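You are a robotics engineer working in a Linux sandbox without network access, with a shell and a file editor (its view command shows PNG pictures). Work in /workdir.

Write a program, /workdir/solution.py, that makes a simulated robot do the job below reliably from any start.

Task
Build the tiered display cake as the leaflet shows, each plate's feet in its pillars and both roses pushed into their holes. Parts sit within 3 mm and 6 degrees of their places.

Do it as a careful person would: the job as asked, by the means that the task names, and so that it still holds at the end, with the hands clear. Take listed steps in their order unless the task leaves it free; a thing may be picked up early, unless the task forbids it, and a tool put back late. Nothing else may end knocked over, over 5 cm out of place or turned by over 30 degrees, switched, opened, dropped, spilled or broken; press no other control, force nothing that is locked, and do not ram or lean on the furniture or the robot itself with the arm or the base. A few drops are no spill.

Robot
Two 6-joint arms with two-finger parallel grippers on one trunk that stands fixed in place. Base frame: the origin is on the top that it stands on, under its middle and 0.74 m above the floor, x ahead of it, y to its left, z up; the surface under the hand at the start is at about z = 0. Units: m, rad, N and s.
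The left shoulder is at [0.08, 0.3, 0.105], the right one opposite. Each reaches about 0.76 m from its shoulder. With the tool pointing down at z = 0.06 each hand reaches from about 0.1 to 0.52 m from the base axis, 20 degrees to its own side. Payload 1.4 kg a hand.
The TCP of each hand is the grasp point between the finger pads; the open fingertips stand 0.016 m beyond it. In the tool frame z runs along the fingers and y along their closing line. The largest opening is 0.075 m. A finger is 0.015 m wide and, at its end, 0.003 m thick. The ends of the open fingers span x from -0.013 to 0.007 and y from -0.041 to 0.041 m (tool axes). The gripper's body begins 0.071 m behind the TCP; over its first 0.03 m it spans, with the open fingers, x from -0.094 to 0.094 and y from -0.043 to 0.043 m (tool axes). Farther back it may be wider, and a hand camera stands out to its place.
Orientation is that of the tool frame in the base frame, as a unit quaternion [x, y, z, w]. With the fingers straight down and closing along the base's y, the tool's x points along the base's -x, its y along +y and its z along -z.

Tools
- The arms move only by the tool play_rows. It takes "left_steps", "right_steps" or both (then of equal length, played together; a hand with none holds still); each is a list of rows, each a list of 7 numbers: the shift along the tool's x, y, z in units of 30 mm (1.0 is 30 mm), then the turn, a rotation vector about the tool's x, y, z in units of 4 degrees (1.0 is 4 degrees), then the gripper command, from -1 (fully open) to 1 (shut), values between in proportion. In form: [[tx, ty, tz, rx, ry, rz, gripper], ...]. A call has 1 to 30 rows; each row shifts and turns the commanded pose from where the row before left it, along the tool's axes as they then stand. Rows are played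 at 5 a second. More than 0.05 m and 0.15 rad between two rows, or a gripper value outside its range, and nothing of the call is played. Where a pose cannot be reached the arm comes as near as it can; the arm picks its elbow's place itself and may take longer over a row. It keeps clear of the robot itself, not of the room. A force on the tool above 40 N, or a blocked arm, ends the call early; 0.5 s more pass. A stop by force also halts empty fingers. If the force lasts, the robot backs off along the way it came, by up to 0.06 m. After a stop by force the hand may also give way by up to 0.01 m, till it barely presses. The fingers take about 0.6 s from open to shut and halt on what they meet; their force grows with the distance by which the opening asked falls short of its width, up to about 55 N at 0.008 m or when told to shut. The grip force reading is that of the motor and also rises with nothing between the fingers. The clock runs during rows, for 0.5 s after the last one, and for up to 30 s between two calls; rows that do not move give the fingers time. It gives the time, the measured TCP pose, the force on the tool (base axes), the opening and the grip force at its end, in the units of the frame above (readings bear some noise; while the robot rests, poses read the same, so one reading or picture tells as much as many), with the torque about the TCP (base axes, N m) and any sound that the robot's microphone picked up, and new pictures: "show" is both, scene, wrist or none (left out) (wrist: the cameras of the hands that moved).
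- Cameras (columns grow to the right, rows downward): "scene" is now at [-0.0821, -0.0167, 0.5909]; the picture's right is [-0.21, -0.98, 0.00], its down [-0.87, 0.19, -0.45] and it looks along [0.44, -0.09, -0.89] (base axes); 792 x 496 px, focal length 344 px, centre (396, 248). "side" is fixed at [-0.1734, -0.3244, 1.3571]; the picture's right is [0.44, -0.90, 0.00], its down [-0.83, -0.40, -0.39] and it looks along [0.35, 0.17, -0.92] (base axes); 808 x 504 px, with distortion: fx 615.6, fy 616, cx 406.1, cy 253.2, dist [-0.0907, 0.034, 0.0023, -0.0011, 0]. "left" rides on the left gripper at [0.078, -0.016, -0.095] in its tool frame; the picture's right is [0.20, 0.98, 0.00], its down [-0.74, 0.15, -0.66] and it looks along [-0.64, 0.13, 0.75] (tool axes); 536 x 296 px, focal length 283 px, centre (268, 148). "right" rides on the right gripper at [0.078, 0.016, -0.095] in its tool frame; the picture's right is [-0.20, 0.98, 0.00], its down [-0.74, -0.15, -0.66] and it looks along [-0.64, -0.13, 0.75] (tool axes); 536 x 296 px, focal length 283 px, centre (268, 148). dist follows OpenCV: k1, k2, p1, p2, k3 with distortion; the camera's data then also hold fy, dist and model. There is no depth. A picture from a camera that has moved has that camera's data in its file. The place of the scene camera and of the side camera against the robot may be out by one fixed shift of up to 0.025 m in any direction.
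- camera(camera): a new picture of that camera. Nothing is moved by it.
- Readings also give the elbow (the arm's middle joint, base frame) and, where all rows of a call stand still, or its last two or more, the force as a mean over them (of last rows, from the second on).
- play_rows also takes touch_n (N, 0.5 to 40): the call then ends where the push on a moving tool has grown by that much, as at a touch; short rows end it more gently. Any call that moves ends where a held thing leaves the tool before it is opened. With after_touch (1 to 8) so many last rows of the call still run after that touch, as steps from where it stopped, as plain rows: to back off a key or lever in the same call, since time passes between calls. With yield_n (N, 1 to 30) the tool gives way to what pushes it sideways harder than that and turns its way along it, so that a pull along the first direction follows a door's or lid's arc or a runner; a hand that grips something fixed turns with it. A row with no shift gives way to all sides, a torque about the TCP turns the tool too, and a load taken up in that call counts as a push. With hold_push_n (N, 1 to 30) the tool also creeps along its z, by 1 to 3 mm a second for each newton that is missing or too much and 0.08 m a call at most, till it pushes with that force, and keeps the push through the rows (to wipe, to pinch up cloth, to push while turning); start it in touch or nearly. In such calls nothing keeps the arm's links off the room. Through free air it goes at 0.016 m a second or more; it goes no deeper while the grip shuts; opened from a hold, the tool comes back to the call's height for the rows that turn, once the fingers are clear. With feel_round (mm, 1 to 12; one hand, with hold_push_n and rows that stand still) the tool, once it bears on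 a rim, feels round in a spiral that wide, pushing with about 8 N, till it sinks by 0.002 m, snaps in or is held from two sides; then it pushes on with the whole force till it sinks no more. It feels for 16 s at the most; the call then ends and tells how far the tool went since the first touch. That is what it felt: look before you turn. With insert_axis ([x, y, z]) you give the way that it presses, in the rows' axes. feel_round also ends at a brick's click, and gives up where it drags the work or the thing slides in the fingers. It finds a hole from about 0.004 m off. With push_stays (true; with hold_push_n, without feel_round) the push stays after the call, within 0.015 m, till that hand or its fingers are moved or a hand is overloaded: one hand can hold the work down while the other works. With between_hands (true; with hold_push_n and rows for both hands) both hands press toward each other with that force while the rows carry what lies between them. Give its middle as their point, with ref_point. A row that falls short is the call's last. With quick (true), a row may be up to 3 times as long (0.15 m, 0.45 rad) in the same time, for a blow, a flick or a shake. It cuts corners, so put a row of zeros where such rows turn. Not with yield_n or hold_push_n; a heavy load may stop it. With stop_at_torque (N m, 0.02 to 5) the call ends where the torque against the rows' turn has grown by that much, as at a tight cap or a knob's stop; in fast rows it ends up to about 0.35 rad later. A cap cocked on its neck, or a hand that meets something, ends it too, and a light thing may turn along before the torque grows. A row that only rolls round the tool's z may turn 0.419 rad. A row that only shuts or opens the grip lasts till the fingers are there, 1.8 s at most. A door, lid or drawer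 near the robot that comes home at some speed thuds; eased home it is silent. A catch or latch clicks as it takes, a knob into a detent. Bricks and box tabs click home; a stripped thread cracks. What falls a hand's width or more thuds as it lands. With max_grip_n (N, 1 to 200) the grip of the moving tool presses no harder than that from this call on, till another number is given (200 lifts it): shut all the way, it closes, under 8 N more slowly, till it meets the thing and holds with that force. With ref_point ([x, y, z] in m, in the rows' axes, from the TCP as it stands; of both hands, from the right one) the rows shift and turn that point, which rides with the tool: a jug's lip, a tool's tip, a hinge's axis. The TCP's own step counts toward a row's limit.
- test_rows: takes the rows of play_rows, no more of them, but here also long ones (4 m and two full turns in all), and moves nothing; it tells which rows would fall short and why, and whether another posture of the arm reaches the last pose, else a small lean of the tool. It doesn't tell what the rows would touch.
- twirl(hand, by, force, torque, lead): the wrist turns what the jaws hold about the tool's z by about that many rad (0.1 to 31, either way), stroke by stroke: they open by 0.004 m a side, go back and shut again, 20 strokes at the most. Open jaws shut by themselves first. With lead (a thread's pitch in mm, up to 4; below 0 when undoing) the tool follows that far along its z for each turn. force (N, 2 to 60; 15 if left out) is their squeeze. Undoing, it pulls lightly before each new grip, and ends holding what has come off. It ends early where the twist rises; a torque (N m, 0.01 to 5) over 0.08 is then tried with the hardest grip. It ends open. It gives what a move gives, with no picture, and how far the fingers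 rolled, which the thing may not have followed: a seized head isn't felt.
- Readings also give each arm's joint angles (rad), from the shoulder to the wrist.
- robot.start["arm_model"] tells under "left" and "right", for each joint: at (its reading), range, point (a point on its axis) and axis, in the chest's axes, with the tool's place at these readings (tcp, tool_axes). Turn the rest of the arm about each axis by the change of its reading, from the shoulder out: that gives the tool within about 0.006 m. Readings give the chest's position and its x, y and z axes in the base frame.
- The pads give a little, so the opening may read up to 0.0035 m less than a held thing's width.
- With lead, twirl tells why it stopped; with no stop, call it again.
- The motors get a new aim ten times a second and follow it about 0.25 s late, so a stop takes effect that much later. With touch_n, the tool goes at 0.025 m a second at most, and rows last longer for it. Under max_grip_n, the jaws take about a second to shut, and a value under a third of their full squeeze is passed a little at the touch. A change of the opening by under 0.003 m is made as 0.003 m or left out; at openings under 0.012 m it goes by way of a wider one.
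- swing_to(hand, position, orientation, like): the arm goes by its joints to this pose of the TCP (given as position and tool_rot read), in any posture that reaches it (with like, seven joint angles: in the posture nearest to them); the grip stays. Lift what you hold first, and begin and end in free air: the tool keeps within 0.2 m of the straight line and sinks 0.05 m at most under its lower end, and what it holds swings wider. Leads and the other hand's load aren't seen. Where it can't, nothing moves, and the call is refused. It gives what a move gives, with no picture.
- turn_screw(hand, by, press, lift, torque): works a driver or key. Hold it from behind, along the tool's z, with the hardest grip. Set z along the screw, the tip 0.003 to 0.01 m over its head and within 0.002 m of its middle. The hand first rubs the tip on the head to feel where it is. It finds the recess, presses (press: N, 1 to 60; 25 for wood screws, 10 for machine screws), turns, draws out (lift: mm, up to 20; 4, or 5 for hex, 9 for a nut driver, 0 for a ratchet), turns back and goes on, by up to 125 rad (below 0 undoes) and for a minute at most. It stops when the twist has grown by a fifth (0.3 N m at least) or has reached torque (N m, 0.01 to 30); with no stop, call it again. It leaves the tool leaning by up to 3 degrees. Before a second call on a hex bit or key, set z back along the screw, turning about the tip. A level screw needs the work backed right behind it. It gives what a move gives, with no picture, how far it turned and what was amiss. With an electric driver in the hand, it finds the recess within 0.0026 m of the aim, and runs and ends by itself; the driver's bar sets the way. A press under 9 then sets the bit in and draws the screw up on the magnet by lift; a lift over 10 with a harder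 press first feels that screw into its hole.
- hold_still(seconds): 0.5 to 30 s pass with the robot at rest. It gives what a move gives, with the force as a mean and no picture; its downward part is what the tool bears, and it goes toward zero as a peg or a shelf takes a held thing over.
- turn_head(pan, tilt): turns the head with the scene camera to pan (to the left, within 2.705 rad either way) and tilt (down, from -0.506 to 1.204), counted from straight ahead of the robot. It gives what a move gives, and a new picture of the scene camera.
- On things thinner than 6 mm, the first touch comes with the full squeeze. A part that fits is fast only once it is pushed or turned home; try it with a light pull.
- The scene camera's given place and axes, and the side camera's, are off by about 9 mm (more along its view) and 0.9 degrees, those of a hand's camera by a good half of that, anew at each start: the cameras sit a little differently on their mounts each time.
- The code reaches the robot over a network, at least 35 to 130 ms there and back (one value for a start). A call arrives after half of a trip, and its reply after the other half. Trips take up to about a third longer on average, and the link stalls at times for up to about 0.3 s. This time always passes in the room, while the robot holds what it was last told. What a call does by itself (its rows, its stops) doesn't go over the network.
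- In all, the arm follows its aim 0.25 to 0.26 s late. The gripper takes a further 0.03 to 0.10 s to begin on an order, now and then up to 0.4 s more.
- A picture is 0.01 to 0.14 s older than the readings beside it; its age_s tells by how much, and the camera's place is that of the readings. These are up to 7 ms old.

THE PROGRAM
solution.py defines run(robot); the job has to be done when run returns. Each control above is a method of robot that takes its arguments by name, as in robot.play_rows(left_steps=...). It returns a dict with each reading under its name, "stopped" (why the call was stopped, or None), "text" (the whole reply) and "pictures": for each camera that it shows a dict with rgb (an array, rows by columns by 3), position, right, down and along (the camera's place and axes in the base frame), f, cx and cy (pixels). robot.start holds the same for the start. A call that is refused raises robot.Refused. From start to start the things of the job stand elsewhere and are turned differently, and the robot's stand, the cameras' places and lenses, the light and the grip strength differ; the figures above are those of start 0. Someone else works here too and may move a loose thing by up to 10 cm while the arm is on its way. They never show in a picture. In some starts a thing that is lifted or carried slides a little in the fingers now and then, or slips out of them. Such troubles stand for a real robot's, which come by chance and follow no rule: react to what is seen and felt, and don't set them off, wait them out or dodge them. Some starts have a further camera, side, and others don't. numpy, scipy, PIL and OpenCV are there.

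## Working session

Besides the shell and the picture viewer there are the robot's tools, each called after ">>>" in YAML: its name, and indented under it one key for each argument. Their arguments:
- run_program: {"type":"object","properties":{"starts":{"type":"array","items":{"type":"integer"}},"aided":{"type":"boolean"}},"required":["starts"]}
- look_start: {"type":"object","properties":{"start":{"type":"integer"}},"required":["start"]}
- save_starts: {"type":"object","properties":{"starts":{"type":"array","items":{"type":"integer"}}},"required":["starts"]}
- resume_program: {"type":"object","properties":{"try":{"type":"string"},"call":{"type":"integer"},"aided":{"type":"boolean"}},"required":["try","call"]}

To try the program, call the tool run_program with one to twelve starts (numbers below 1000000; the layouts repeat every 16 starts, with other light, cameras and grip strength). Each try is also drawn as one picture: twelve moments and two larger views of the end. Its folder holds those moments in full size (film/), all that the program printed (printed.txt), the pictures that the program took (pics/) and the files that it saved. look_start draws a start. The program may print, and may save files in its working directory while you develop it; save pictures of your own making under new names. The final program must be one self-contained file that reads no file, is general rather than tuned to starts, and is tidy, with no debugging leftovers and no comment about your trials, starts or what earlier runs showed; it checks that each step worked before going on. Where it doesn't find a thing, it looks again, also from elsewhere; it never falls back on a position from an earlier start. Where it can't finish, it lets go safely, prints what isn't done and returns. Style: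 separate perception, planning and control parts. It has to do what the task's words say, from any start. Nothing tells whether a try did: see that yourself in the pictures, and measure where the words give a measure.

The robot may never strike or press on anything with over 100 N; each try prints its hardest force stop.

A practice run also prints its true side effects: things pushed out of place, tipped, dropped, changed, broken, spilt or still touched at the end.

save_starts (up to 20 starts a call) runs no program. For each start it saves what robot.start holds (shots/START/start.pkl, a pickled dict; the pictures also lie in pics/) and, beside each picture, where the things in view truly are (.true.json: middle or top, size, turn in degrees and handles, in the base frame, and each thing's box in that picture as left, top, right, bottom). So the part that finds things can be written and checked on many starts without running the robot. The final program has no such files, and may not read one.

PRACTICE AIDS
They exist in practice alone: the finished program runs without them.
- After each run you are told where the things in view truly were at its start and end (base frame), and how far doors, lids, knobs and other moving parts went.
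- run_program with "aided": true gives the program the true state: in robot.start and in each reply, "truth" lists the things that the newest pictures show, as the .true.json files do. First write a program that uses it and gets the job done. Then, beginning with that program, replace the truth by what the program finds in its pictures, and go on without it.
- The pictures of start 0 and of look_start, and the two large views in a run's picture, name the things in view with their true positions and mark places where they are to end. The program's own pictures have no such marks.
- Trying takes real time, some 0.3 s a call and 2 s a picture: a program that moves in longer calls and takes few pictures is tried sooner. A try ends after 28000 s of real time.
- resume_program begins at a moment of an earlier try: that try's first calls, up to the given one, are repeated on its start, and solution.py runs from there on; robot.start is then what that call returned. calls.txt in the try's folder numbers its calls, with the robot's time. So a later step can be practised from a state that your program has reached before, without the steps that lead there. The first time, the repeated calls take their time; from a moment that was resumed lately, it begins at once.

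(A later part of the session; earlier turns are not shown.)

```bash
cd /workdir && cat src/j_job.py
```

```text
@dataclass(eq=False)
class Step:
    """One part, the tier that carries it, and its place on that tier."""
    name: str
    shape: Turned
    base: Turned
    place: np.ndarray


FAR_FIRST = [3, 0, 2, 1]
LEAFLET_STEPS = [
    Step("pink rose", ROSE, BOTTOM, BOTTOM.holes[4]),
    *(Step("tall pillar", TALL, BOTTOM, hole) for hole in BOTTOM.holes[FAR_FIRST]),
    Step("middle tier", MIDDLE, BOTTOM, UP * (BOTTOM.top + TALL.top)),
    *(Step("short pillar", SHORT, MIDDLE, hole) for hole in MIDDLE.holes[FAR_FIRST]),
    Step("top tier", TOP, MIDDLE, UP * (MIDDLE.top + SHORT.top)),
    Step("red rose", ROSE, TOP, TOP.holes[0])]


class Fitting:
    """Carries out the first of the steps still to do: takes the part, brings it over its seat, sets it in and checks it."""

    ATTEMPTS = 12

    def __init__(self, bench, steps):
        self.bench, self.rig, self.step = bench, bench.rig, steps[0]
        self.name, self.shape, self.is_tier = self.step.name, self.step.shape, self.step.shape in STANDS
        self.wanted = [step.name for step in steps if step.shape not in STANDS]
        self.last_known = bench.tiers.get(self.shape)
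        self.released, self.fallen = False, False
        self.passed_over, self.pushes, self.cameras = 0, 0, []

    @property
    def base(self):
        return self.bench.tiers[self.step.base]

    @property
    def seat(self):
        return self.base.frame @ shift(self.step.place)

    def miss(self, part):
        """How a part is off its seat: the distance across, the height and the angle."""
        way = gap(seated_pose(part, self.seat), part.frame)
        return np.array([norm(way[:2]), way[2], norm(way[3:])])

    def is_stuck_in(self, part):
        return self.shape is ROSE and (self.miss(part) < [3 * MM, 7 * MM, 20 * DEG]).all()

    def space_for(self, hand, width, load=None, ignored=()):
        return Space(self.rig.arm(hand).model, self.bench.besides(*ignored), None, width, load)

    def carry_out(self):
        for arm in self.rig.arms:
            arm.model.shunned.clear()
        for attempt in range(self.ATTEMPTS):
            self.bench.unrest = min(0.7 * attempt, 2.0)
            try:
                self.recover(afresh=attempt % 4 == 3)
                if not self.released:
                    self.deliver()
                return self.check()
            except Setback as setback:
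                print(f"{self.name}: {setback}")
                note("SETBACK", setback)  #D
        raise Setback(f"the {self.name} could not be put in place")

    def deliver(self):
        delivery = Delivery(self.shape, self.seat, self.space_for)
        arm = next((arm for arm in self.rig.arms if arm.load), None) or self.pick(delivery)
        if not self.is_stuck_in(arm.held):
            arm = self.bring(arm, delivery)
            self.line_up(arm)
        self.push_home(arm)

    # ---- After a setback ----

    def recover(self, afresh=False):
        """Opens the hands that hold nothing, draws the hands back, and notes where a part was lost."""
        for arm in self.rig.arms:
            other = self.rig.other(arm)
            if arm.load and not arm.holds and not other.holds:
                self.last_known, self.fallen, self.cameras = arm.held, True, []
                self.released = (self.miss(arm.held)[:2] < [0.01, 0.06]).all()
            if arm.load and (other.holds or not arm.holds or self.is_stuck_in(arm.held)):
                self.released |= self.is_stuck_in(arm.held)
                arm.open(released_width(arm.load))
            with suppress(Blocked):
                arm.withdraw()
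            if arm.load and afresh and not self.is_tier:
                self.set_down(arm)

    def set_down(self, arm):
        """Lays a small part on the table; rests a tier on its stand or else on its pillars."""
        if self.is_tier:
            rests = self.bench.furniture[STANDS[self.shape]].frame @ pose(turn(2, np.arange(0, 90, 10) * DEG))
            moves = (Delivery(self.shape, rest, self.space_for).seating(arm.hand, arm.load) for rest in [*rests, self.seat])
            move = next(filter(None, moves), None)
        else:
            move = setting_down(self.space_for(arm.hand, arm.width, arm.load), arm.hand)
        if not move:
            raise Setback("there is no way to put it down")
        self.approach(move).glide(move.tool, 0.004)
        self.last_known = self.bench.remember(arm.held)
        self.let_go(arm, arm.tool[:3, :3] @ leaving(arm.load) if self.is_tier else move.away)

    # ---- Taking the part ----

    def find(self):
        bench = self.bench
        if self.is_tier:
            return bench.locate_tier(self.last_known)
        if self.fallen:
            spot = self.last_known.centre - UP * backdrop(self.last_known.centre, DOWN, bench.fixtures)[0]
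            bench.take_stock(bench.look_down(spot, (0.24, 0.28)), 0.45, CLUES + [BAND_CLUE] * bench.on_a_tier(self.last_known))
        known = sum(part.name == self.name for part in bench.loose)
        if known < (self.wanted.count(self.name) if self.fallen or self.passed_over else 1):
            bench.search([name for name in self.wanted if name == self.name])
        self.fallen = False
        return bench.locate(self.name, self.passed_over)

    def approach(self, move, share=1.0):
        arm = self.rig.arm(move.hand)
        if not arm.load:
            arm.open(move.opening)
        self.bench.go(arm, arm.model.solve(move.before(share)))
        arm.settle(move.before(share), 1.5 * MM)
        arm.way_out = move.before(share)
        return arm

    def close_on(self, arm, move, part):
        arm.reach(move.before(0.5), tolerance=1.2 * MM)
        arm.reach(move.tool, tolerance=1 * MM)
        note("closing", gap(arm.tool, move.tool) * ([1e3] * 3 + [57.3] * 3))  #D
        arm.grip(200 if self.is_tier or self.pushes else 30)
        load = part.moved(inverse(arm.tool))
        arm.load = load if self.is_tier else between_pads(load)
        note("gripped", arm.width)  #D
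        if not 0.35 * held_width(load) < arm.width < held_width(load) + 6 * MM:
            arm.model.shunned.append(arm.q)
            arm.open(move.opening)
            raise Setback(f"the {arm.hand} hand did not get hold of it")

    def pick(self, delivery):
        bench = self.bench
        part, views = self.find()
        move = delivery.picking(part)
        if not move:
            self.passed_over += 1
            raise Setback("no hand can take it where it lies")
        note("pick", move.hand, move.cost, move.opening, move.tool[:3, 2], (inverse(move.tool) @ part.frame)[:3, 2:].T.ravel())  #D
        arm = self.approach(move)
        view, others = bench.look(None if self.is_tier else arm), bench.besides(part)
        seen = fit(part, [view.doubted(3 * MM) if self.is_tier else view] + views, resting_belief(part), others)
        score = fit(seen, [view], near(seen.frame, (2 if self.is_tier else 0.5) * MM, 1 * DEG), others, (3, 2)).score
        note("hover", seen, score, true_near(seen.centre), view=view, things=[seen], others=others)  #D
        if Outline(seen, view, others).share > 0.2 and (score < 0.3 or norm(seen.centre - part.centre) > 7 * MM):
            raise Setback("it is no longer where it was")
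        if not self.is_tier:
            move.tool = seen.frame @ inverse(part.frame) @ move.tool
            part = bench.remember(seen, part)
        self.close_on(arm, move, part)
        bench.forget(part)
        if self.is_tier:
            arm.bear(WEIGHTS[self.shape])
            arm.way_out = shift(0.025 * UP) @ move.tool
            arm.reach(arm.way_out, 0.004, tolerance=2 * MM)
        elif not self.is_stuck_in(part):
            arm.withdraw()
            self.study_load(arm, [bench.look(arm)])
        return arm

    # ---- Bringing it to its seat ----

    def study_load(self, arm, views):
        """Finds how the part lies in the hand, and tells whether the views show it."""
        if not arm.holds:
            raise Setback(f"it slipped out of the {arm.hand} hand")
        seen = find_held(arm.held, arm.tool, views, self.bench.things)
        note("held", seen, gap(arm.held.frame, seen.frame) * ([1e3] * 3 + [57.3] * 3), true_near(seen.centre), view=views, things=[seen], others=self.bench.things)  #D
        if seen.score > 0.25:
            arm.load = seen.moved(inverse(arm.tool))
        return seen.score > 0.25

    def study_over_seat(self, arm, views):
        anchored = [self.bench.anchored(view, self.base) for view in views]
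        if not any(anchored):
            self.bench.follow_cake()
            raise Setback(f"the {TIER_NAMES[self.step.base]} is not seen where it was")
        if not self.study_load(arm, [exact or view.doubted() for exact, view in zip(anchored, views)]):
            raise Setback("the pictures do not show how it lies in the hand")

    def bring(self, arm, delivery):
        """Gets the part over its seat, in the sight of the other hand; gives the arm that then holds it."""
        for _ in range(8):
            move, planned = delivery.onward(arm.hand, arm.load), arm.load
            if not move:
                break
            note("onward", move.hand, move.cost, move.offer is not None, move.tool[:3, 2], move.tool[:3, 3])  #D
            if move.offer is not None:
                arm = self.hand_over(arm, move)
                continue
            self.approach(move)
            self.study_over_seat(arm, self.views_of_load(arm))
            if as_planned(planned, arm.load):
                return arm
        raise Setback("there is no way to its seat")

    def views_of_load(self, arm):
        """Pictures of the held part from different sides. The cameras that took the last ones stay there."""
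        held, observer = arm.held, self.rig.other(arm)
        views = [] if self.is_tier else [self.bench.look(arm)]
        shown_from = [view.eye for view in views if self.shape is not ROSE]
        self.cameras = [None] + [arm] * len(views)
        for target, ranges, elevations, sights, keep_low in inspections(held):
            def dislike(outward):
                return keep_low * outward[:, 2] + 3 * sum(np.abs(outward @ unit(eye - target)) for eye in shown_from)
            with suppress(Blocked):
                views.append(self.bench.watch([observer], target, ranges, elevations, sights, dislike))
                shown_from.append(views[-1].eye)
                self.cameras[0] = observer
        return views if self.cameras[0] else views + [self.bench.look()]

    def hand_over(self, giver, move):
        self.bench.go(giver, giver.model.solve(move.offer))
        giver.settle(move.offer, 1.5 * MM)
        planned = giver.load.moved(move.offer)
        views = [view.doubted() for view in self.views_of_load(giver)]
        if not self.study_load(giver, views):
            raise Setback("the pictures do not show how it lies in the hand")
        if not as_planned(planned, giver.held):
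            return giver
        grasp = inverse(planned.frame) @ move.tool
        move.tool = giver.held.frame @ grasp
        taker, offered = self.approach(move, 1.3), giver.held
        self.study_load(giver, [self.bench.look(taker), self.bench.look(giver).doubted()])
        if not as_planned(offered, giver.held):
            return giver
        move.tool = giver.held.frame @ grasp
        self.close_on(taker, move, giver.held)
        if self.is_tier:
            taker.bear(giver.weight)
        taker.way_out = None
        self.let_go(giver, giver.tool[:3, :3] @ leaving(giver.load) * 1.3)
        if not self.is_tier:
            self.study_load(taker, [self.bench.look(taker)])
        return taker

    @staticmethod
    def let_go(arm, away):
        if arm.weight:
            arm.bear(0.0)
        arm.way_out = shift(away) @ arm.tool
        arm.open(released_width(arm.load))
        arm.withdraw()

    # ---- Setting it in ----

    def tool_over_seat(self, arm, height=0.0):
        return shift(height * UP) @ seated_pose(arm.held, self.seat) @ inverse(arm.load.frame)

    def line_up(self, arm):
        """Brings the peg, or the feet, just over the seat."""
        clear, tolerance = 4 * MM - self.shape.bottom, MM * np.array([0.7, 0.7, 2.0])
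        arm.reach(self.tool_over_seat(arm, clear + 6 * MM), 0.005, tolerance=2 * tolerance)
        for _ in range(3):
            tip = arm.load.at(UP * self.shape.bottom)
            arm.reach(self.tool_over_seat(arm, clear), 0.004, point=tip, tolerance=tolerance)
            self.study_over_seat(arm, [self.bench.look(camera) for camera in self.cameras])
            miss = gap(arm.tool @ shift(tip), self.tool_over_seat(arm, clear) @ shift(tip))
            note("aimed", miss * ([1e3] * 3 + [57.3] * 3))  #D
            if norm(miss[:2]) < 1.3 * MM and norm(miss[3:]) < (1.2 if self.is_tier else 2.5) * DEG:
                break

    def push_home(self, arm):
        """Lowers the part into its seat, pushes until it sinks no further, and lets go."""
        home, depth = self.tool_over_seat(arm), -self.shape.bottom
        arm.way_out = self.tool_over_seat(arm, 0.035)
        arm.glide(home, 0.003)
        heights = [np.inf, self.miss(arm.held)[1]]
        note("lowered", heights[-1], gap(arm.tool, home) * ([1e3] * 3 + [57.3] * 3))  #D
        for force in (4, 8, 12, 16, 20, 24, 28, 32) if self.shape is ROSE else (2, 4, 6):
            at_rest = self.shape is not ROSE or force > 16 + 8 * self.pushes and heights[-2] - heights[-1] < 1 * MM
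            if force > 8 and heights[-1] > depth - 2 * MM or at_rest and heights[-1] < 1 * MM or heights[-1] < -2.5 * MM:
                break
            arm.press(home, force)
            heights.append(self.miss(arm.held)[1])
            note("pressed", force, heights[-1], gap(arm.tool, home) * ([1e3] * 3 + [57.3] * 3))  #D
        if heights[-1] > 0.55 * depth:
            raise Setback("it does not go into its seat")
        arm.press(arm.tool, arm.weight)
        self.last_known, self.released = arm.held, True
        self.pushes += self.shape is ROSE
        self.let_go(arm, arm.tool[:3, :3] @ leaving(arm.load) if self.is_tier else 0.035 * UP)

    def check(self):
        """Makes sure that the part sits in its seat; in doubt, by pictures from further sides."""
        bench, placed = self.bench, replace(self.last_known, frame=seated_pose(self.last_known, self.seat))
        limits = np.array([2.5 * MM, (1.5 if self.shape is ROSE else 2.5) * MM, (2 if self.is_tier else 4.5) * DEG])
        views = [bench.look(camera) for camera in self.cameras]
        for further in range(3):
            if further or not views:
                target, ranges, elevations, sights, keep_low = inspections(placed)[0]
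                views.append(bench.watch(self.rig.arms, target, ranges, elevations, sights[sights[:, 2] >= self.seat[2, 3] - 1 * MM],
                                         lambda outward: keep_low * outward[:, 2] + 3 * sum(
                                             np.abs(outward @ unit(view.eye - target)) for view in views)))
            seen = fit(placed, [bench.anchored(view, self.base) or view.doubted() for view in views],
                       near(placed.frame, 2 * MM, 3 * DEG), bench.things, (8, 5, 3, 2))
            note("check", seen, self.miss(seen) * [1e3, 1e3, 57.3], true_near(seen.centre), view=views, things=[seen], others=bench.things)  #D
            if seen.score > 0.3 and (np.abs(self.miss(seen)) < limits).all():
                return bench.remember(placed) if self.is_tier else bench.seated.append(placed)
        self.last_known, self.released, self.fallen, self.cameras = seen, False, True, []
        raise Setback("it does not sit in its place")


def run(robot):
    bench, steps, fitting = Bench(Rig(robot)), list(LEAFLET_STEPS), None
    bench, steps = restore(bench, steps)  #D
    try:
        if bench.head is None:  #D
         bench.explore()
         bench.search([step.name for step in steps if step.shape not in STANDS])
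        while steps:
            checkpoint(bench, 12 - len(steps), steps[0].name)  #D
            fitting = Fitting(bench, steps)
            fitting.carry_out()
            steps.pop(0)
    except (Setback, robot.Refused) as failure:
        print(f"Giving up: {failure}. Not in place: {', '.join(step.name for step in steps)}.")
    for arm in sorted(bench.rig.arms, key=lambda arm: not arm.holds):
        with suppress(Setback, robot.Refused):
            if arm.load:
                fitting.recover()
            if arm.holds:
                fitting.set_down(arm)
            bench.park(arm)
```

```bash
cd /workdir && cat src/c_view.py src/d_find.py
```

```text
# ======================================================================================
# Perception
# ======================================================================================

def ramp(x, low, high):
    return np.clip((x - low) / (high - low), 0, 1)


class Bulk:
    """The robot's own body as something that blocks the view."""

    def __init__(self, postures):
        """postures: an (ArmModel, joints, finger opening) for each arm."""
        self.centres = np.concatenate([arm.spheres(q, width)[arm.round] for arm, q, width in postures])
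        self.radii = np.concatenate([arm.radii[arm.round] for arm, _, _ in postures])
        self.hands = [(inverse(arm.tool(q)), arm.hand_solids(width)) for arm, q, width in postures]

    def hides(self, eye, points):
        rays, towards = unit(points - eye), self.centres - eye
        along = rays @ towards.T
        hidden = (((towards ** 2).sum(1) - along ** 2 < self.radii ** 2) & (along > 1.5 * self.radii)
                  & (along < norm(points - eye)[:, None])).any(1)
        for back, solids in self.hands:
            speed = np.einsum("spk,nk->nsp", solids[..., :3], (points - eye) @ back[:3, :3].T) + 1e-12
            crossing = (solids[..., 3] - solids[..., :3] @ apply(back, eye[None])[0]) / speed
            enter, leave = np.where(speed < 0, crossing, 0).max(2), np.where(speed > 0, crossing, 1).min(2)
            hidden |= (enter < leave).any(1)
        return hidden


class View:
    """One picture, the camera that took it, and how like each material its pixels are."""

    def __init__(self, picture, frame, bulk, balance=(0.0, 0.0)):
        self.rgb, self.frame, self.bulk, self.balance = picture["rgb"], frame, bulk, balance
        self.focal = picture["f"]
        self.middle = np.array([picture["cx"], picture["cy"]]) - 0.5
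        self.size = np.array(self.rgb.shape[1::-1])
        self.slack = 0.02 * MM

    def placed(self, frame, slack=0.02 * MM):
        """The same picture from a corrected camera pose; slack is how far it may still misplace things."""
        view = copy(self)
        view.frame, view.slack = frame, slack
        return view

    def doubted(self, slack=1 * MM):
        return self.placed(self.frame, slack)

    @property
    def eye(self):
        return self.frame[:3, 3]

    def project(self, points):
        local = (points - self.eye) @ self.frame[:3, :3]
        return self.focal * local[..., :2] / np.maximum(local[..., 2:], 1e-3) + self.middle

    def rays(self, pixels):
        flat = (np.asarray(pixels, float) - self.middle) / self.focal
        return unit(np.concatenate([flat, np.ones_like(flat[..., :1])], -1)) @ self.frame[:3, :3].T

    def on_level(self, pixels, height):
        rays = self.rays(pixels)
        return self.eye + rays * (height - self.eye[2]) / np.minimum(rays[..., 2:], -1e-3)

    def pixel_size(self, point):
        return max((point - self.eye) @ self.frame[:3, 2], 0.02) / self.focal

    def shows(self, points, things=(), border=4):
        """Which points are in the picture and hidden by neither the robot nor the things."""
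        pixels = self.project(points)
        seen = ((pixels > border) & (pixels < self.size - 1 - border)).all(1) & ~self.bulk.hides(self.eye, points)
        rays, distance = unit(points - self.eye), norm(points - self.eye)
        for thing in things:
            near = seen & (norm(np.cross(thing.centre - self.eye, rays)) < thing.shape.reach)
            if near.any():
                seen[near] = thing.cast(self.eye, rays[near])[0] > distance[near] - 1 * MM
        return seen

    @cached_property
    def colour(self):
        return cv2.GaussianBlur(self.rgb.astype(np.float32), (0, 0), 0.7)

    @cached_property
    def hue(self):
        """Tint (green to red, the same in light and shade) and warmth (blue to yellow)."""
        red, green, blue = np.log(self.colour + 4).transpose(2, 0, 1)
        return red - 1.5 * green + 0.5 * blue - self.balance[0], green - blue - self.balance[1]

    def table_balance(self):
        """This camera's colour cast, judged by the table top, which fills most of a view."""
        tint, warmth = self.hue
        table = (warmth < 0.42) & (self.colour[..., 1] > 50)
        table &= tint < np.percentile(tint[table], 20) + 0.07
        return float(np.median(tint[table])) + 0.22, float(np.median(warmth[table])) - 0.26

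    @cached_property
    def contrast(self):
        """Brightness and two colour differences, weighted so that colour edges count too."""
        return cv2.transform(self.colour, np.array([[0.33, 0.34, 0.33], [2.0, -3.0, 1.0], [0.4, 0.4, -0.8]]))

    @cached_property
    def likeness(self):
        tint, warmth = self.hue
        light = self.colour.max(2)
        around = cv2.blur(cv2.dilate(light, np.ones((21, 21), np.uint8)), (9, 9))
        maps = np.zeros((VAGUE,) + light.shape, np.float32)
        pale = ramp(tint, -0.15, -0.07) * ramp(tint, 0.26, 0.14) * ramp(warmth, 0.56, 0.4) * ramp(light, 35, 75)
        maps[PALE] = np.maximum(pale, ramp(self.colour.min(2), 175, 205))
        maps[[GOLD, RIM]] = ramp(warmth, 0.33, 0.52) * ramp(tint, 0.25, 0.1) * ramp(light, 25, 55)
        maps[[RIBBON, PETAL]] = ramp(tint, 0.15, 0.38) * ramp(warmth - 0.5 * tint, 0.4, 0.2)
        maps[DARK] = ramp(light / (around + 1), 0.8, 0.5)
        maps[WOOD] = ramp(warmth, 0.35, 0.5) * ramp(tint, 0.0, 0.08)
        maps[LEAF] = (1 - maps[PETAL]) * (1 - maps[WHITE])
        maps[SHADE] = 0.7
        return maps

    def like(self, materials, pixels):
        column, row = np.moveaxis(np.clip(np.rint(pixels).astype(int), 0, self.size - 1), -1, 0)
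        return self.likeness[materials, row, column]


class Outline:
    """The edges that a thing should show in a view."""

    def __init__(self, thing, view, others=(), spacing=3.0):
        size = view.pixel_size(thing.centre)
        points, across, before, beyond = thing.shape.edges(thing.local(view.eye), spacing * size)
        points, across = apply(thing.frame, points), across @ thing.frame[:3, :3].T
        seen = view.shows(points, others)
        self.view, self.share = view, seen.sum() / max(len(seen), 1)
        self.points, self.before, self.beyond = points[seen], before[seen], beyond[seen]
        self.pixels = view.project(self.points)
        self.ragged = (self.before == PETAL) & (self.beyond == OPEN)
        self.stands_out = np.ones(len(self.points))
        rays, pale = unit(self.points - view.eye), np.isin(self.before, PALE)
        for other in others:
            ahead = pale & (norm(np.cross(other.centre - view.eye, rays)) < other.shape.reach)
            if ahead.any():
                self.stands_out[ahead] *= ~np.isin(other.cast(view.eye, rays[ahead])[1], PALE)
        self.normals = unit(across[seen] @ view.frame[:3, :2])

    def agreement(self, pixels, step=1.6):
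        """How well the colours on both sides suit each edge, were it at these pixels."""
        aside, before, beyond = step * self.normals[:, None], self.before[:, None], self.beyond[:, None]
        outside = self.view.like(np.where(beyond == OPEN, before, beyond), pixels + aside)
        return self.view.like(before, pixels - aside) * np.where(beyond == OPEN, 1 - 0.7 * outside * self.stands_out[:, None], outside)

    def best_shift(self, reach, stride=2):
        """The shift in the picture at which the colours agree best, and how well they do."""
        steps = stride * np.arange(-(reach // stride), reach // stride + 1)
        shifts = np.c_[tuple(grid(steps, steps))]
        scores = self.agreement(self.pixels[:, None] + shifts, max(1.6, stride)).mean(0)
        best = np.argmax(scores - 0.02 * (norm(shifts) / reach) ** 2)
        return shifts[best], scores[best]

    def measure(self, reach):
        """For each edge, how far along its normal the picture has it, and how plainly."""
        offsets = np.arange(-reach - 1, reach + 1.01, 0.5)
        pixels = self.pixels[:, None] + offsets[:, None] * self.normals[:, None]
        along = (self.normals[:, ::-1] * [1, -1])[:, None]
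        colours = sum(cv2.remap(self.view.contrast, (pixels + side * along).astype(np.float32), None,
                                cv2.INTER_CUBIC, borderMode=cv2.BORDER_REPLICATE) for side in (-0.7, 0.7)) / 2
        slope = norm(np.gradient(colours, 0.5, axis=1))
        left, middle, right = slope[:, :-2], slope[:, 1:-1], slope[:, 2:]
        plain = middle ** 2 / (middle ** 2 + 7.0 ** 2) * (0.1 + 0.9 * self.agreement(pixels[:, 1:-1]))
        plain *= (middle >= left) & (middle > right)
        pick = np.arange(len(plain)), np.argmax(
            plain * middle ** 0.25 * np.exp(-0.5 * (offsets[1:-1] / reach) ** 2), 1)
        fine = np.clip((right - left)[pick] / (2 * (2 * middle - left - right)[pick] + 1e-6), -1, 1)
        return offsets[1:-1][pick[1]] + 0.5 * fine, plain[pick]


def near(frame, metres, radians, axes=np.eye(3)):
    """A belief that a pose is about this one, give or take so much along and about the axes."""
    spread = np.r_[np.broadcast_to(metres, 3), np.broadcast_to(radians, 3)]
    return lambda other: (gap(frame, other).reshape(2, 3) @ axes).ravel() / spread


def slide(thing, view, reach, others=(), normal=UP):
    """The thing moved within a plane, by up to reach, to where its colours agree best."""
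    outline = Outline(thing, view, others, spacing=5)
    if len(outline.points) < 8:
        return replace(thing, score=0.0)
    pixels = max(int(reach / view.pixel_size(thing.centre)), 2)
    moved, score = outline.best_shift(pixels, max(pixels // 12, 1 + (pixels > 4)))
    ray = view.rays(view.project(thing.centre) + moved)
    centre = view.eye + ray * ((thing.centre - view.eye) @ normal) / (ray @ normal)
    return replace(thing, frame=shift(centre - thing.centre) @ thing.frame, score=score)


def fit(thing, views, belief, others=(), reaches=(6, 4, 2.5, 2)):
    """Refines a thing's pose until its edges lie on those in the views.

    belief gives the scaled errors of a pose by what was known before. Each view may have faults: a shift,
    a widened outline and a wrong scale. The result's score tells how plainly the views show the thing there.
    """
    frame, faults = thing.frame, np.zeros((len(views), 4))
    firmness = 1 / np.ravel([[view.slack / view.pixel_size(thing.centre)] * 2 + [0.1, 0.1 * MM / thing.shape.reach]
                             for view in views])
    for reach in reaches:
        rows, misses, plainness, spreads = [np.zeros((0, 6 + faults.size))], [[]], [[]], [[]]
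        for n, view in enumerate(views):
            outline = Outline(replace(thing, frame=frame), view, others)
            if not len(outline.points):
                continue
            by_faults = np.zeros((len(outline.points),) + faults.shape)
            by_faults[:, n] = np.c_[outline.normals, outline.beyond == OPEN,
                                    ((outline.pixels - outline.pixels.mean(0)) * outline.normals).sum(1)]
            outline.pixels = outline.pixels + (by_faults[:, n] @ faults[n])[:, None] * outline.normals
            local = (outline.points - view.eye) @ view.frame[:3, :3]
            slope = np.c_[outline.normals, -(outline.normals * local[:, :2]).sum(1) / local[:, 2]]
            slope = view.focal * slope / local[:, 2:] @ view.frame[:3, :3].T
            rows.append(np.c_[slope, np.cross(outline.points - frame[:3, 3], slope), by_faults.reshape(len(slope), -1)])
            miss, plain = outline.measure(reach)
            misses.append(miss)
            plainness.append(plain)
            spreads.append(0.7 + outline.ragged * 1.5 * MM / view.pixel_size(thing.centre))
        rows, misses, plainness, spreads = (np.concatenate(x) for x in (rows, misses, plainness, spreads))
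        if len(rows) < 12:
            return replace(thing, score=0.0)
        doubt = belief(frame)
        doubt_rows = np.array([belief(nudge(frame, d)) - doubt for d in 1e-5 * np.eye(6)]).T / 1e-5
        known = np.diag(np.r_[np.ones(6), firmness ** 2])
        known[:6, :6] += doubt_rows.T @ doubt_rows
        pull = -np.r_[doubt_rows.T @ doubt, firmness ** 2 * faults.ravel()]
        left = misses
        for scale in reach * np.array([0.7, 0.4, 0.3]):
            weights = plainness / (1 + (left / scale) ** 2) / spreads ** 2
            information = rows.T @ (weights[:, None] * rows) + known
            step = np.linalg.solve(information, rows.T @ (weights * misses) + pull)
            left = misses - rows @ step
        frame, faults = nudge(frame, step[:6]), faults + step[6:].reshape(faults.shape)
    return replace(thing, frame=frame, score=float(np.mean(plainness * np.exp(-0.5 * (left / 1.2) ** 2))),
                   covariance=np.linalg.inv(information)[:6, :6])


# The stretch of table (x, y) on which things are looked for.
AREA = np.array([[-0.06, -0.68], [0.62, 0.6]])
QUARTER = np.arange(-45, 45, 15) * DEG
DOWN = unit([[0.01, 0, -1]])


def best(things):
    return max(things, key=lambda thing: thing.score, default=None)


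def area_spots(spacing):
    return np.c_[tuple(grid(*(np.arange(low, high, spacing) for low, high in AREA.T), [0.0]))]


def find_fixture(shape, view, yaws, height=0.0, lean=0.0, others=(), unsure=0.001):
    """Searches the whole table for a large thing that stands at a known height."""
    base = pose(turn(1, lean), UP * height)
    mark = apply(base, (shape.middle if lean else UP * shape.top)[None])
    spots = area_spots(0.05)
    spots = spots[view.shows(spots + mark, others) & (view.like(shape.material, view.project(spots + mark)) > 0.5)]
    guesses = [slide(Thing(shape, pose(turn(2, yaw), spot) @ base), view, 0.035, others)
               for spot in spots for yaw in yaws]
    guesses.sort(key=lambda thing: -thing.score)
    return best(fit(guess, [view], near(guess.frame, [0.02, 0.02, unsure], [unsure, unsure, 0.2]), others, (10, 7, 4, 2.5, 2))
                for guess in guesses[:4])


def resting_poses(shape, spot):
    """The ways in which a small part can rest with its middle over a spot."""
    for tilt in np.array((0, 54, 84, 180) if shape is ROSE else (0, 90, 180)) * DEG:
        radius, height = (shape.profile - shape.middle[1:]).T
        lift = (radius * np.sin(tilt) - height * np.cos(tilt)).max()
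        for azimuth in np.arange(0, 360, 30 if shape is ROSE else 15) * DEG if 0 < tilt < 3 else [0.0]:
            yield axis_frame(ring(np.sin(tilt), np.cos(tilt), azimuth), spot + UP * lift) @ shift(-shape.middle)


def resting_belief(thing, height=3 * MM):
    """A belief that a part keeps its tilt and height, which gives way to plain evidence."""
    def belief(frame):
        moved = Thing(thing.shape, frame).centre - thing.centre
        turned = gap(thing.frame, frame)[3:]
        firm = np.r_[moved[2] / height, turned[:2] / (1.5 * DEG)]
        return np.r_[moved[:2] / 0.01, turned[2] / 0.3, 2 * np.arcsinh(firm / 2)]
    return belief


def part_name(thing, view):
    if thing.shape is not ROSE:
        return "tall pillar" if thing.shape is TALL else "short pillar"
    column, row = np.rint(view.project(thing.at(UP * 0.012))).astype(int)
    half = int(0.016 / view.pixel_size(thing.centre))
    patch = np.s_[max(row - half, 0):row + half, max(column - half, 0):column + half]
    weights = view.likeness[PETAL][patch] * view.colour[patch][..., 0] + 1e-6
    return "red rose" if np.average(view.hue[0][patch], weights=weights) > 1.15 else "pink rose"


def backdrop(eye, rays, things):
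    """How far each ray goes before it meets one of the things or the table, and what it meets."""
    distances, materials = eye[2] / np.maximum(-rays[:, 2], 1e-3), np.full(len(rays), OPEN)
    for thing in things:
        ahead = np.flatnonzero(norm(np.cross(thing.centre - eye, rays)) < thing.shape.reach)
        distance, material = thing.cast(eye, rays[ahead])
        nearer = distance < distances[ahead]
        distances[ahead[nearer]], materials[ahead[nearer]] = distance[nearer], material[nearer] if thing.shape in FACES else VAGUE
    return distances, materials


def levels_under(view, pixel, fixtures):
    """The heights of the faces on which a part that is seen at a pixel may lie."""
    levels = []
    for level in [0.0] + [thing.frame[2, 3] + face for thing in fixtures for face in FACES.get(thing.shape, ())]:
        spot = view.on_level(pixel, level + 0.012)
        drop = backdrop(spot, DOWN, fixtures)[0][0]
        if abs(drop - 0.012) < 3 * MM and all(thing.shape.distance(thing.local(spot)) > -8 * MM for thing in fixtures):
            levels.append(level)
    return levels or [0.0]


# What gives a part away: a material, the shapes that have it, the backdrops that hide it, and its least half width.
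CLUES = [(PETAL, [ROSE], [RIBBON, VAGUE], 4 * MM), (WHITE, [TALL, SHORT], PALE + [VAGUE, DARK], 4 * MM)]
BAND_CLUE = (GOLD, [TALL, SHORT], [OPEN, WOOD, GOLD, RIM, DARK, VAGUE], 1 * MM)


def find_parts(view, fixtures, farthest=1.0, clues=CLUES):
    """The pillars and roses that a view shows."""
    step = 2
    pixels = np.stack(np.meshgrid(*(np.arange(0, n, step) for n in view.size)), -1)
    rays = view.rays(pixels)
    distance, behind = (x.reshape(pixels.shape[:2]) for x in backdrop(view.eye, rays.reshape(-1, 3), fixtures))
    ground = view.eye + distance[..., None] * rays
    inside = (((ground[..., :2] > AREA[0]) & (ground[..., :2] < AREA[1])).all(-1) & (norm(ground) > 0.07)
              & (distance < farthest))
    inside[inside] = view.shows(ground[inside])
    found, light = [], ndimage.gaussian_filter(view.colour[::step, ::step, 0], 2) ** 2
    for material, shapes, alike, thinnest in clues:
        mask = ndimage.binary_fill_holes((view.likeness[material, ::step, ::step] > 0.6) & ndimage.binary_erosion(
            inside & ~np.isin(behind, alike), iterations=2))
        for _ in range(24 if material == WHITE else 4):
            for part in found:
                covered = np.zeros_like(mask)
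                covered[mask] = part.cast(view.eye, rays[mask])[1] != OPEN
                mask &= ~ndimage.binary_dilation(covered, iterations=2)
            thickness = ndimage.distance_transform_edt(mask) * step * distance / view.focal
            seed = np.unravel_index(np.argmax(ndimage.gaussian_filter(thickness, 1) * (thickness >= thinnest) * light), mask.shape)
            if thickness[seed] < thinnest:
                break
            apart = norm(rays - rays[seed]) * distance[seed]
            pixel = pixels[mask & (apart < (0.012 if material == GOLD else 0.03))].mean(0)
            part = explain_patch([view], pixel, shapes, fixtures + found, levels_under(view, pixel, fixtures), material == GOLD)
            mask &= apart > 0.01
            if part.score > 0.42 and all(norm(part.centre - other.centre) > 0.014 for other in found + fixtures):
                found.append(part)
    return found


def explain_patch(views, pixel, shapes, others, levels, is_band=False):
    """The part and pose that best account for a patch of the first view, and suit the other views."""
    fits = []
    for level in levels:
        guesses = []
        for shape in shapes:
            for frame in resting_poses(shape, UP * level):
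                guess = Thing(shape, frame)
                mark = guess.at(UP * (shape.top - 6 * MM)) if is_band else guess.centre
                guess = guess.moved(shift(views[0].on_level(pixel, mark[2]) - mark))
                guess = slide(guess, views[0], 0.01 if is_band else 0.018, others)
                guess.score += sum(slide(guess, view, 2.5 * MM, others).score for view in views[1:])
                guesses.append(guess)
        guesses.sort(key=lambda thing: -thing.score)
        fits += [fit(guess, views, resting_belief(guess), others, (4, 2.5, 1.5)) for guess in guesses[:12 if is_band else 5]]
    return best(replace(part, score=part.score * min(1.0, 0.3 + Outline(part, views[0], others).share),
                        name=part_name(part, views[0])) for part in fits)
```

```bash
cd /workdir && cat src/e_calibrate.py src/f_space.py
```

```text
def end_to_end(load):
    return load.shape in (TALL, SHORT) and abs(load.axis[1]) > 0.7


def between_pads(load):
    """A small part as closing fingers leave it: centred between them and squared up by them."""
    axis = unit(load.axis * ([0, 1, 0] if end_to_end(load) else [1, 0, 1]))
    turned = rot(np.cross(load.axis, axis)) @ load.frame[:3, :3]
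    return replace(load, frame=pose(turned, load.centre * [1, 0, 1]) @ shift(-load.shape.middle))


def resemblance(thing, views, others):
    """How well the views' colours suit a thing that is within a few millimetres of this pose."""
    outlines = [Outline(thing, view, others, spacing=6) for view in views]
    marks = [outline.agreement(outline.pixels[:, None], 3 * MM / outline.view.pixel_size(thing.centre)) for outline in outlines]
    return sum(mark.sum() for mark in marks) / (sum(map(len, marks)) + 10)


def find_held(part, tool, views, others):
    """The pose of a part in a hand, where it may have slid or swivelled between the pads."""
    is_tier = part.shape in STANDS
    spread = (2 * MM, 2 * DEG) if is_tier else (MM * np.array([2, 1.5, 2]), DEG * np.array([2, 4, 2]), tool[:3, :3])

    def refined(guess):
        seen = fit(guess, views, near(guess.frame, *spread), others, (8, 5, 3, 2))
        return fit(seen, views, near(seen.frame, *spread), others) if norm(seen.centre - guess.centre) > 3 * MM else seen

    slips = zip(*grid(MM * np.arange(-10, 11, 5), MM * np.arange(-10, 21, 5), DEG * np.arange(-2, 3) * (5 if is_tier else 14)))
    guesses = [part.moved(tool @ pose(turn(1, swivel), [x, 0, z]) @ inverse(tool)) for x, z, swivel in slips
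               if not (is_tier and swivel and (x or z))]
    guesses.sort(key=lambda guess: -resemblance(guess, views, others))
    unmoved, slipped = refined(part), best(map(refined, guesses[:3]))
    return slipped if slipped.score > unmoved.score + 0.05 else unmoved


def find_fingertips(views, model, width):
    """The pixels of both fingertips: the ends of what is dark in all of a hand's pictures."""
    zoom, camera = 4, views[0].placed(model.mount)
    light = np.mean([view.colour[..., 1] for view in views], 0)
    around = cv2.blur(cv2.morphologyEx(light, cv2.MORPH_CLOSE, np.ones((45, 45), np.uint8)), (9, 9))
    dark = cv2.resize(light / around, None, fx=zoom, fy=zoom) < 0.56
    pixels = (np.stack(np.meshgrid(*map(np.arange, dark.shape[::-1])), -1) + 0.5) / zoom - 0.5
    expected = camera.project(model.fingertips(width))
    across = unit(expected[0] - expected[1])
    upward, tips = np.array([across[1], -across[0]]), []
    for guess in expected:
        labels, count = ndimage.label(dark & (norm(pixels - guess) < 50))
        if not count:
            return None
        finger = pixels[labels == 1 + np.argmax(np.bincount(labels.ravel())[1:])]
        height = finger @ upward
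        tips.append(finger[height > height.max() - 2].mean(0) + upward)
    return np.array(tips)


class Calibration:
    """Finds the errors of each arm's readings and camera mount from its pictures of the tiers, which stand level."""

    SPREAD = np.r_[[20 * MM] * 3, DEG * np.array([0.4, 1.5, 0.4, 0.3, 0.6, 0.3, 3, 2, 2]), [5 * MM] * 3, [0.5 * DEG] * 3, [0.4] * 3]

    def __init__(self, models, homes):
        """homes: for each arm, a read pose at which the read position is nearly true."""
        self.models, self.homes, self.mounts = models, homes, [model.mount for model in models]
        self.reset()

    def reset(self):
        self.first_guesses, self.marks, self.tips = {}, {}, {}
        self.sightings = {model: [] for model in self.models}
        self.values = np.zeros(len(self.models) * len(self.SPREAD))
        self.errors(self.values)

    def mark(self, tier):
        self.first_guesses[tier.shape] = self.marks[tier.shape] = tier
        self.values = np.r_[self.values, 0, 0, 0]

    def add(self, model, read_pose, lag, view, tier):
        to_camera = np.kron(np.eye(2), view.frame[:3, :3].T)
        covariance = to_camera @ tier.covariance @ to_camera.T + np.diag(np.repeat([0.4 * MM, 0.1 * DEG], 3) ** 2)
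        self.sightings[model].append(
            (read_pose, lag, tier.shape, inverse(view.frame) @ tier.frame, np.linalg.inv(np.linalg.cholesky(covariance))))

    def errors(self, values):
        """Applies the values to the models, and tells how badly they then explain what was seen."""
        of_arms, of_marks = np.split(values, [len(self.models) * len(self.SPREAD)])
        for tier, (x, y, yaw) in zip(self.first_guesses.values(), 0.03 * of_marks.reshape(-1, 3)):
            self.marks[tier.shape] = replace(tier, frame=nudge(tier.frame, np.r_[x, y, 0, 0, 0, yaw]))
        errors = []
        for model, home, mount, x in zip(self.models, self.homes, self.mounts, of_arms.reshape(len(self.models), -1) * self.SPREAD):
            model.skew, model.mount = nudge(home, x[:6]) @ inverse(home), nudge(mount, x[12:18])
            model.offsets, model.softness = x[6:12], 1 + x[18:]
            errors.append(gap(home, model.tool(model.true_joints(model.motors(home))))[:3] / (2 * MM))
            if self.sightings[model]:
                read_poses, lags, shapes, seen, scale = map(np.array, zip(*self.sightings[model]))
                cameras = model.tool(model.true_joints(np.nan_to_num(model.motors(read_poses)) + lags)) @ model.mount
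                expected = inverse(cameras) @ np.array([self.marks[shape].frame for shape in shapes])
                errors += list(np.einsum("nij,nj->ni", scale, gap(seen, expected)))
            if model in self.tips:
                view, width, pixels = self.tips[model]
                errors += list((view.placed(model.mount).project(model.fingertips(width)) - pixels) / 0.7)
        return np.r_[values, 3 * np.arcsinh(np.concatenate(errors) / 3)]

    def solve(self):
        self.values = least_squares(self.errors, self.values, ftol=1e-3).x
        return float(np.sqrt(np.mean(self.errors(self.values)[len(self.values):] ** 2)))


# ======================================================================================
# Planning
# ======================================================================================

WIDEST = 0.075
POLE = [Thing(drum(50, 0, 75), shift([0.0, 0.0, 0.0])), Thing(drum(30, 0, 600), shift([-0.02, 0.0, 0.0])),
        Thing(drum(70, 0, 600), shift([-0.085, 0.0, 0.0])), Thing(drum(110, 500, 700), shift([-0.06, 0.0, 0.0]))]
ARM_FEET = [Thing(Board((100, 220, 80), VAGUE), shift([0.05, y, 0.0])) for y in (0.3, -0.3)]


class Space:
    """All that one arm, with a given opening and load, has to keep clear of."""

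    # The gap wanted at close work by the base, upper arm, forearm, wrist, hand, fingers and load.
    WANTED = MM * np.array([1, 22, 22, 20, 12, 5, 5])
    FARTHEST = 0.68

    def __init__(self, model, things, other_arm, width=WIDEST, load=None, floor=0.0):
        self.model, self.things, self.other_arm = model, list(things) + POLE + ARM_FEET, other_arm
        self.width, self.load, self.floor = width, load, floor
        self.radii, self.group = model.radii, model.group
        if load:
            self.radii = np.r_[self.radii, load.shape.spheres[1]]
            self.group = np.r_[self.group, np.full(len(load.shape.spheres[1]), 6)]

    def spheres(self, q):
        centres = self.model.spheres(q, self.width)
        if not self.load:
            return centres
        return np.concatenate([centres, apply(self.model.tool(q), self.load.at(self.load.shape.spheres[0]))], -2)

    def gaps(self, q):
        """For each posture, the gap between each sphere of the arm and what is nearest to it."""
        centres = self.spheres(np.atleast_2d(q))
        gaps = np.minimum(centres[..., 2] + 3.5 * MM * (self.group == 5), self.FARTHEST - centres[..., 0])
        for thing in self.things:
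            close = ((centres - thing.centre) ** 2).sum(-1) < (thing.shape.reach + self.radii + 0.03) ** 2
            close &= self.group > (thing in ARM_FEET)
            if close.any():
                gaps[close] = np.minimum(gaps[close], thing.shape.distance(thing.local(centres[close])))
        own = self.group < 2
        for which, others, radii in [(self.group > 2, centres[:, own], self.radii[own]),
                                     *([(self.group > 0, *self.other_arm)] if self.other_arm else [])]:
            gaps[:, which] = np.minimum(gaps[:, which], (distances(centres[:, which], others) - radii).min(-1))
        return np.where(self.group > 0, gaps - self.radii, 1.0)

    def crowded(self, q):
        """Whether the other arm would be in the way of work in this posture."""
        return (distances(self.spheres(q), self.other_arm[0]) - self.other_arm[1] - self.radii[:, None]).min() < 0.06

    def room(self, q, wanted=None):
        """For each posture, the tightest gap as a share of the gap wanted; below 0 if out of reach."""
        q = np.atleast_2d(q)
        wanted = self.WANTED[self.group] if wanted is None else wanted
        room = np.full(len(q), -9.0)
        usable = np.flatnonzero(self.model.slack(q) > 0.03)
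        for first in range(0, len(usable), 200):
            some = usable[first:first + 200]
            room[some] = (self.gaps(q[some]) / wanted).min(1)
        return room

    def route(self, start, goal, margin=0.022):
        """Corners of a way through joint space that stays clear and above the floor, or None (RRT-connect).

        Near its ends the way may be as tight as they are.
        """
        ends = np.array([start, goal])
        end_gaps, end_centres, least_slack = self.gaps(ends), self.spheres(ends), min(self.model.slack(ends).min() - 0.02, 0.02)

        def free(a, b):
            q = np.linspace(a, b, 2 + int(np.abs(b - a).max() / 0.035))
            centres = self.spheres(q)
            gone = norm(centres - end_centres[:, None])
            lowest = np.minimum((end_centres[:, None, :, 2] - 3 * MM + 0.15 * gone).min(0), self.floor + self.radii)
            return ((centres[..., 2] >= lowest)[:, self.group > 2].all() and self.model.slack(q).min() > least_slack
                    and (self.gaps(q) >= np.minimum((end_gaps[:, None] - 2 * MM + 0.1 * gone).min(0), margin)).all())

        if free(start, goal):
            return [goal]
        random, trees = np.random.default_rng(len(self.model.shunned)), [[[start]], [[goal]]]
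        for attempt in range(1500):
            grown, other = trees[attempt % 2], trees[1 - attempt % 2]
            target = np.clip(start + random.random() * (goal - start) + random.normal(0, 0.3 + attempt / 500, 6),
                             self.model.LOW + [0.1, 0.1, 0.6, 0.1, 0.1, 0.1], self.model.HIGH - 0.1)
            branch = min(grown, key=lambda way: norm(way[-1] - target))
            corner = branch[-1] + (target - branch[-1]) * min(1.0, random.uniform(0.1, 0.7) / norm(target - branch[-1]))
            if not free(branch[-1], corner):
                continue
            grown.append(branch + [corner])
            rest = min(other, key=lambda way: norm(way[-1] - corner))
            if free(corner, rest[-1]):
                way = (grown[-1] + rest[::-1])[::1 if attempt % 2 == 0 else -1]
                corners, at = [], 0
                while at < len(way) - 1:
                    at = next(n for n in range(len(way) - 1, at, -1) if n == at + 1 or free(way[at], way[n]))
                    corners.append(way[at])
                return corners
        return None


def distances(a, b):
    """Distances between all points of a and all points of b."""
    squares = (a ** 2).sum(-1)[..., None] + (b ** 2).sum(-1)[..., None, :] - 2 * a @ np.swapaxes(b, -1, -2)
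    return np.sqrt(np.maximum(squares, 0))


def effort(q, start):
    return norm((q - start) * [1, 1, 1, 0.6, 0.6, 0.4])


def viewpoints(space, target, ranges, elevations, margin=0.025):
    """Postures in which the hand's camera has the target ahead of the fingers, and its poses there."""
    azimuth, elevation, distance, roll = grid(np.arange(0, 360, 20) * DEG, np.array(elevations) * DEG, ranges,
                                              np.arange(0, 360, 30) * DEG)
    outward = ring(np.cos(elevation), np.sin(elevation), azimuth)
    cameras = axis_frame(-outward, target + distance[:, None] * outward) @ pose(turn(2, roll) @ turn(0, -9 * DEG))
    q = space.model.solve(cameras @ inverse(space.model.mount))
    good = (space.room(q, margin) > 1) & (space.model.slack(q) > 0.08)
    good[good] = (space.spheres(q[good])[..., 2] - space.radii)[:, space.group > 2].min(1) > space.floor
    return q[good], cameras[good]


def varied(postures, count, start):
    """Some postures that differ as much as they can, in an order that keeps the ways short."""
    chosen = list(postures[np.argsort(effort(postures, start))[:1]])
    while len(chosen) < min(count, len(postures)):
        chosen.append(postures[np.argmax(effort(postures[:, None], np.array(chosen)).min(1))])
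    while chosen:
        start = chosen.pop(int(np.argmin(effort(np.array(chosen), start))))
        yield start
```

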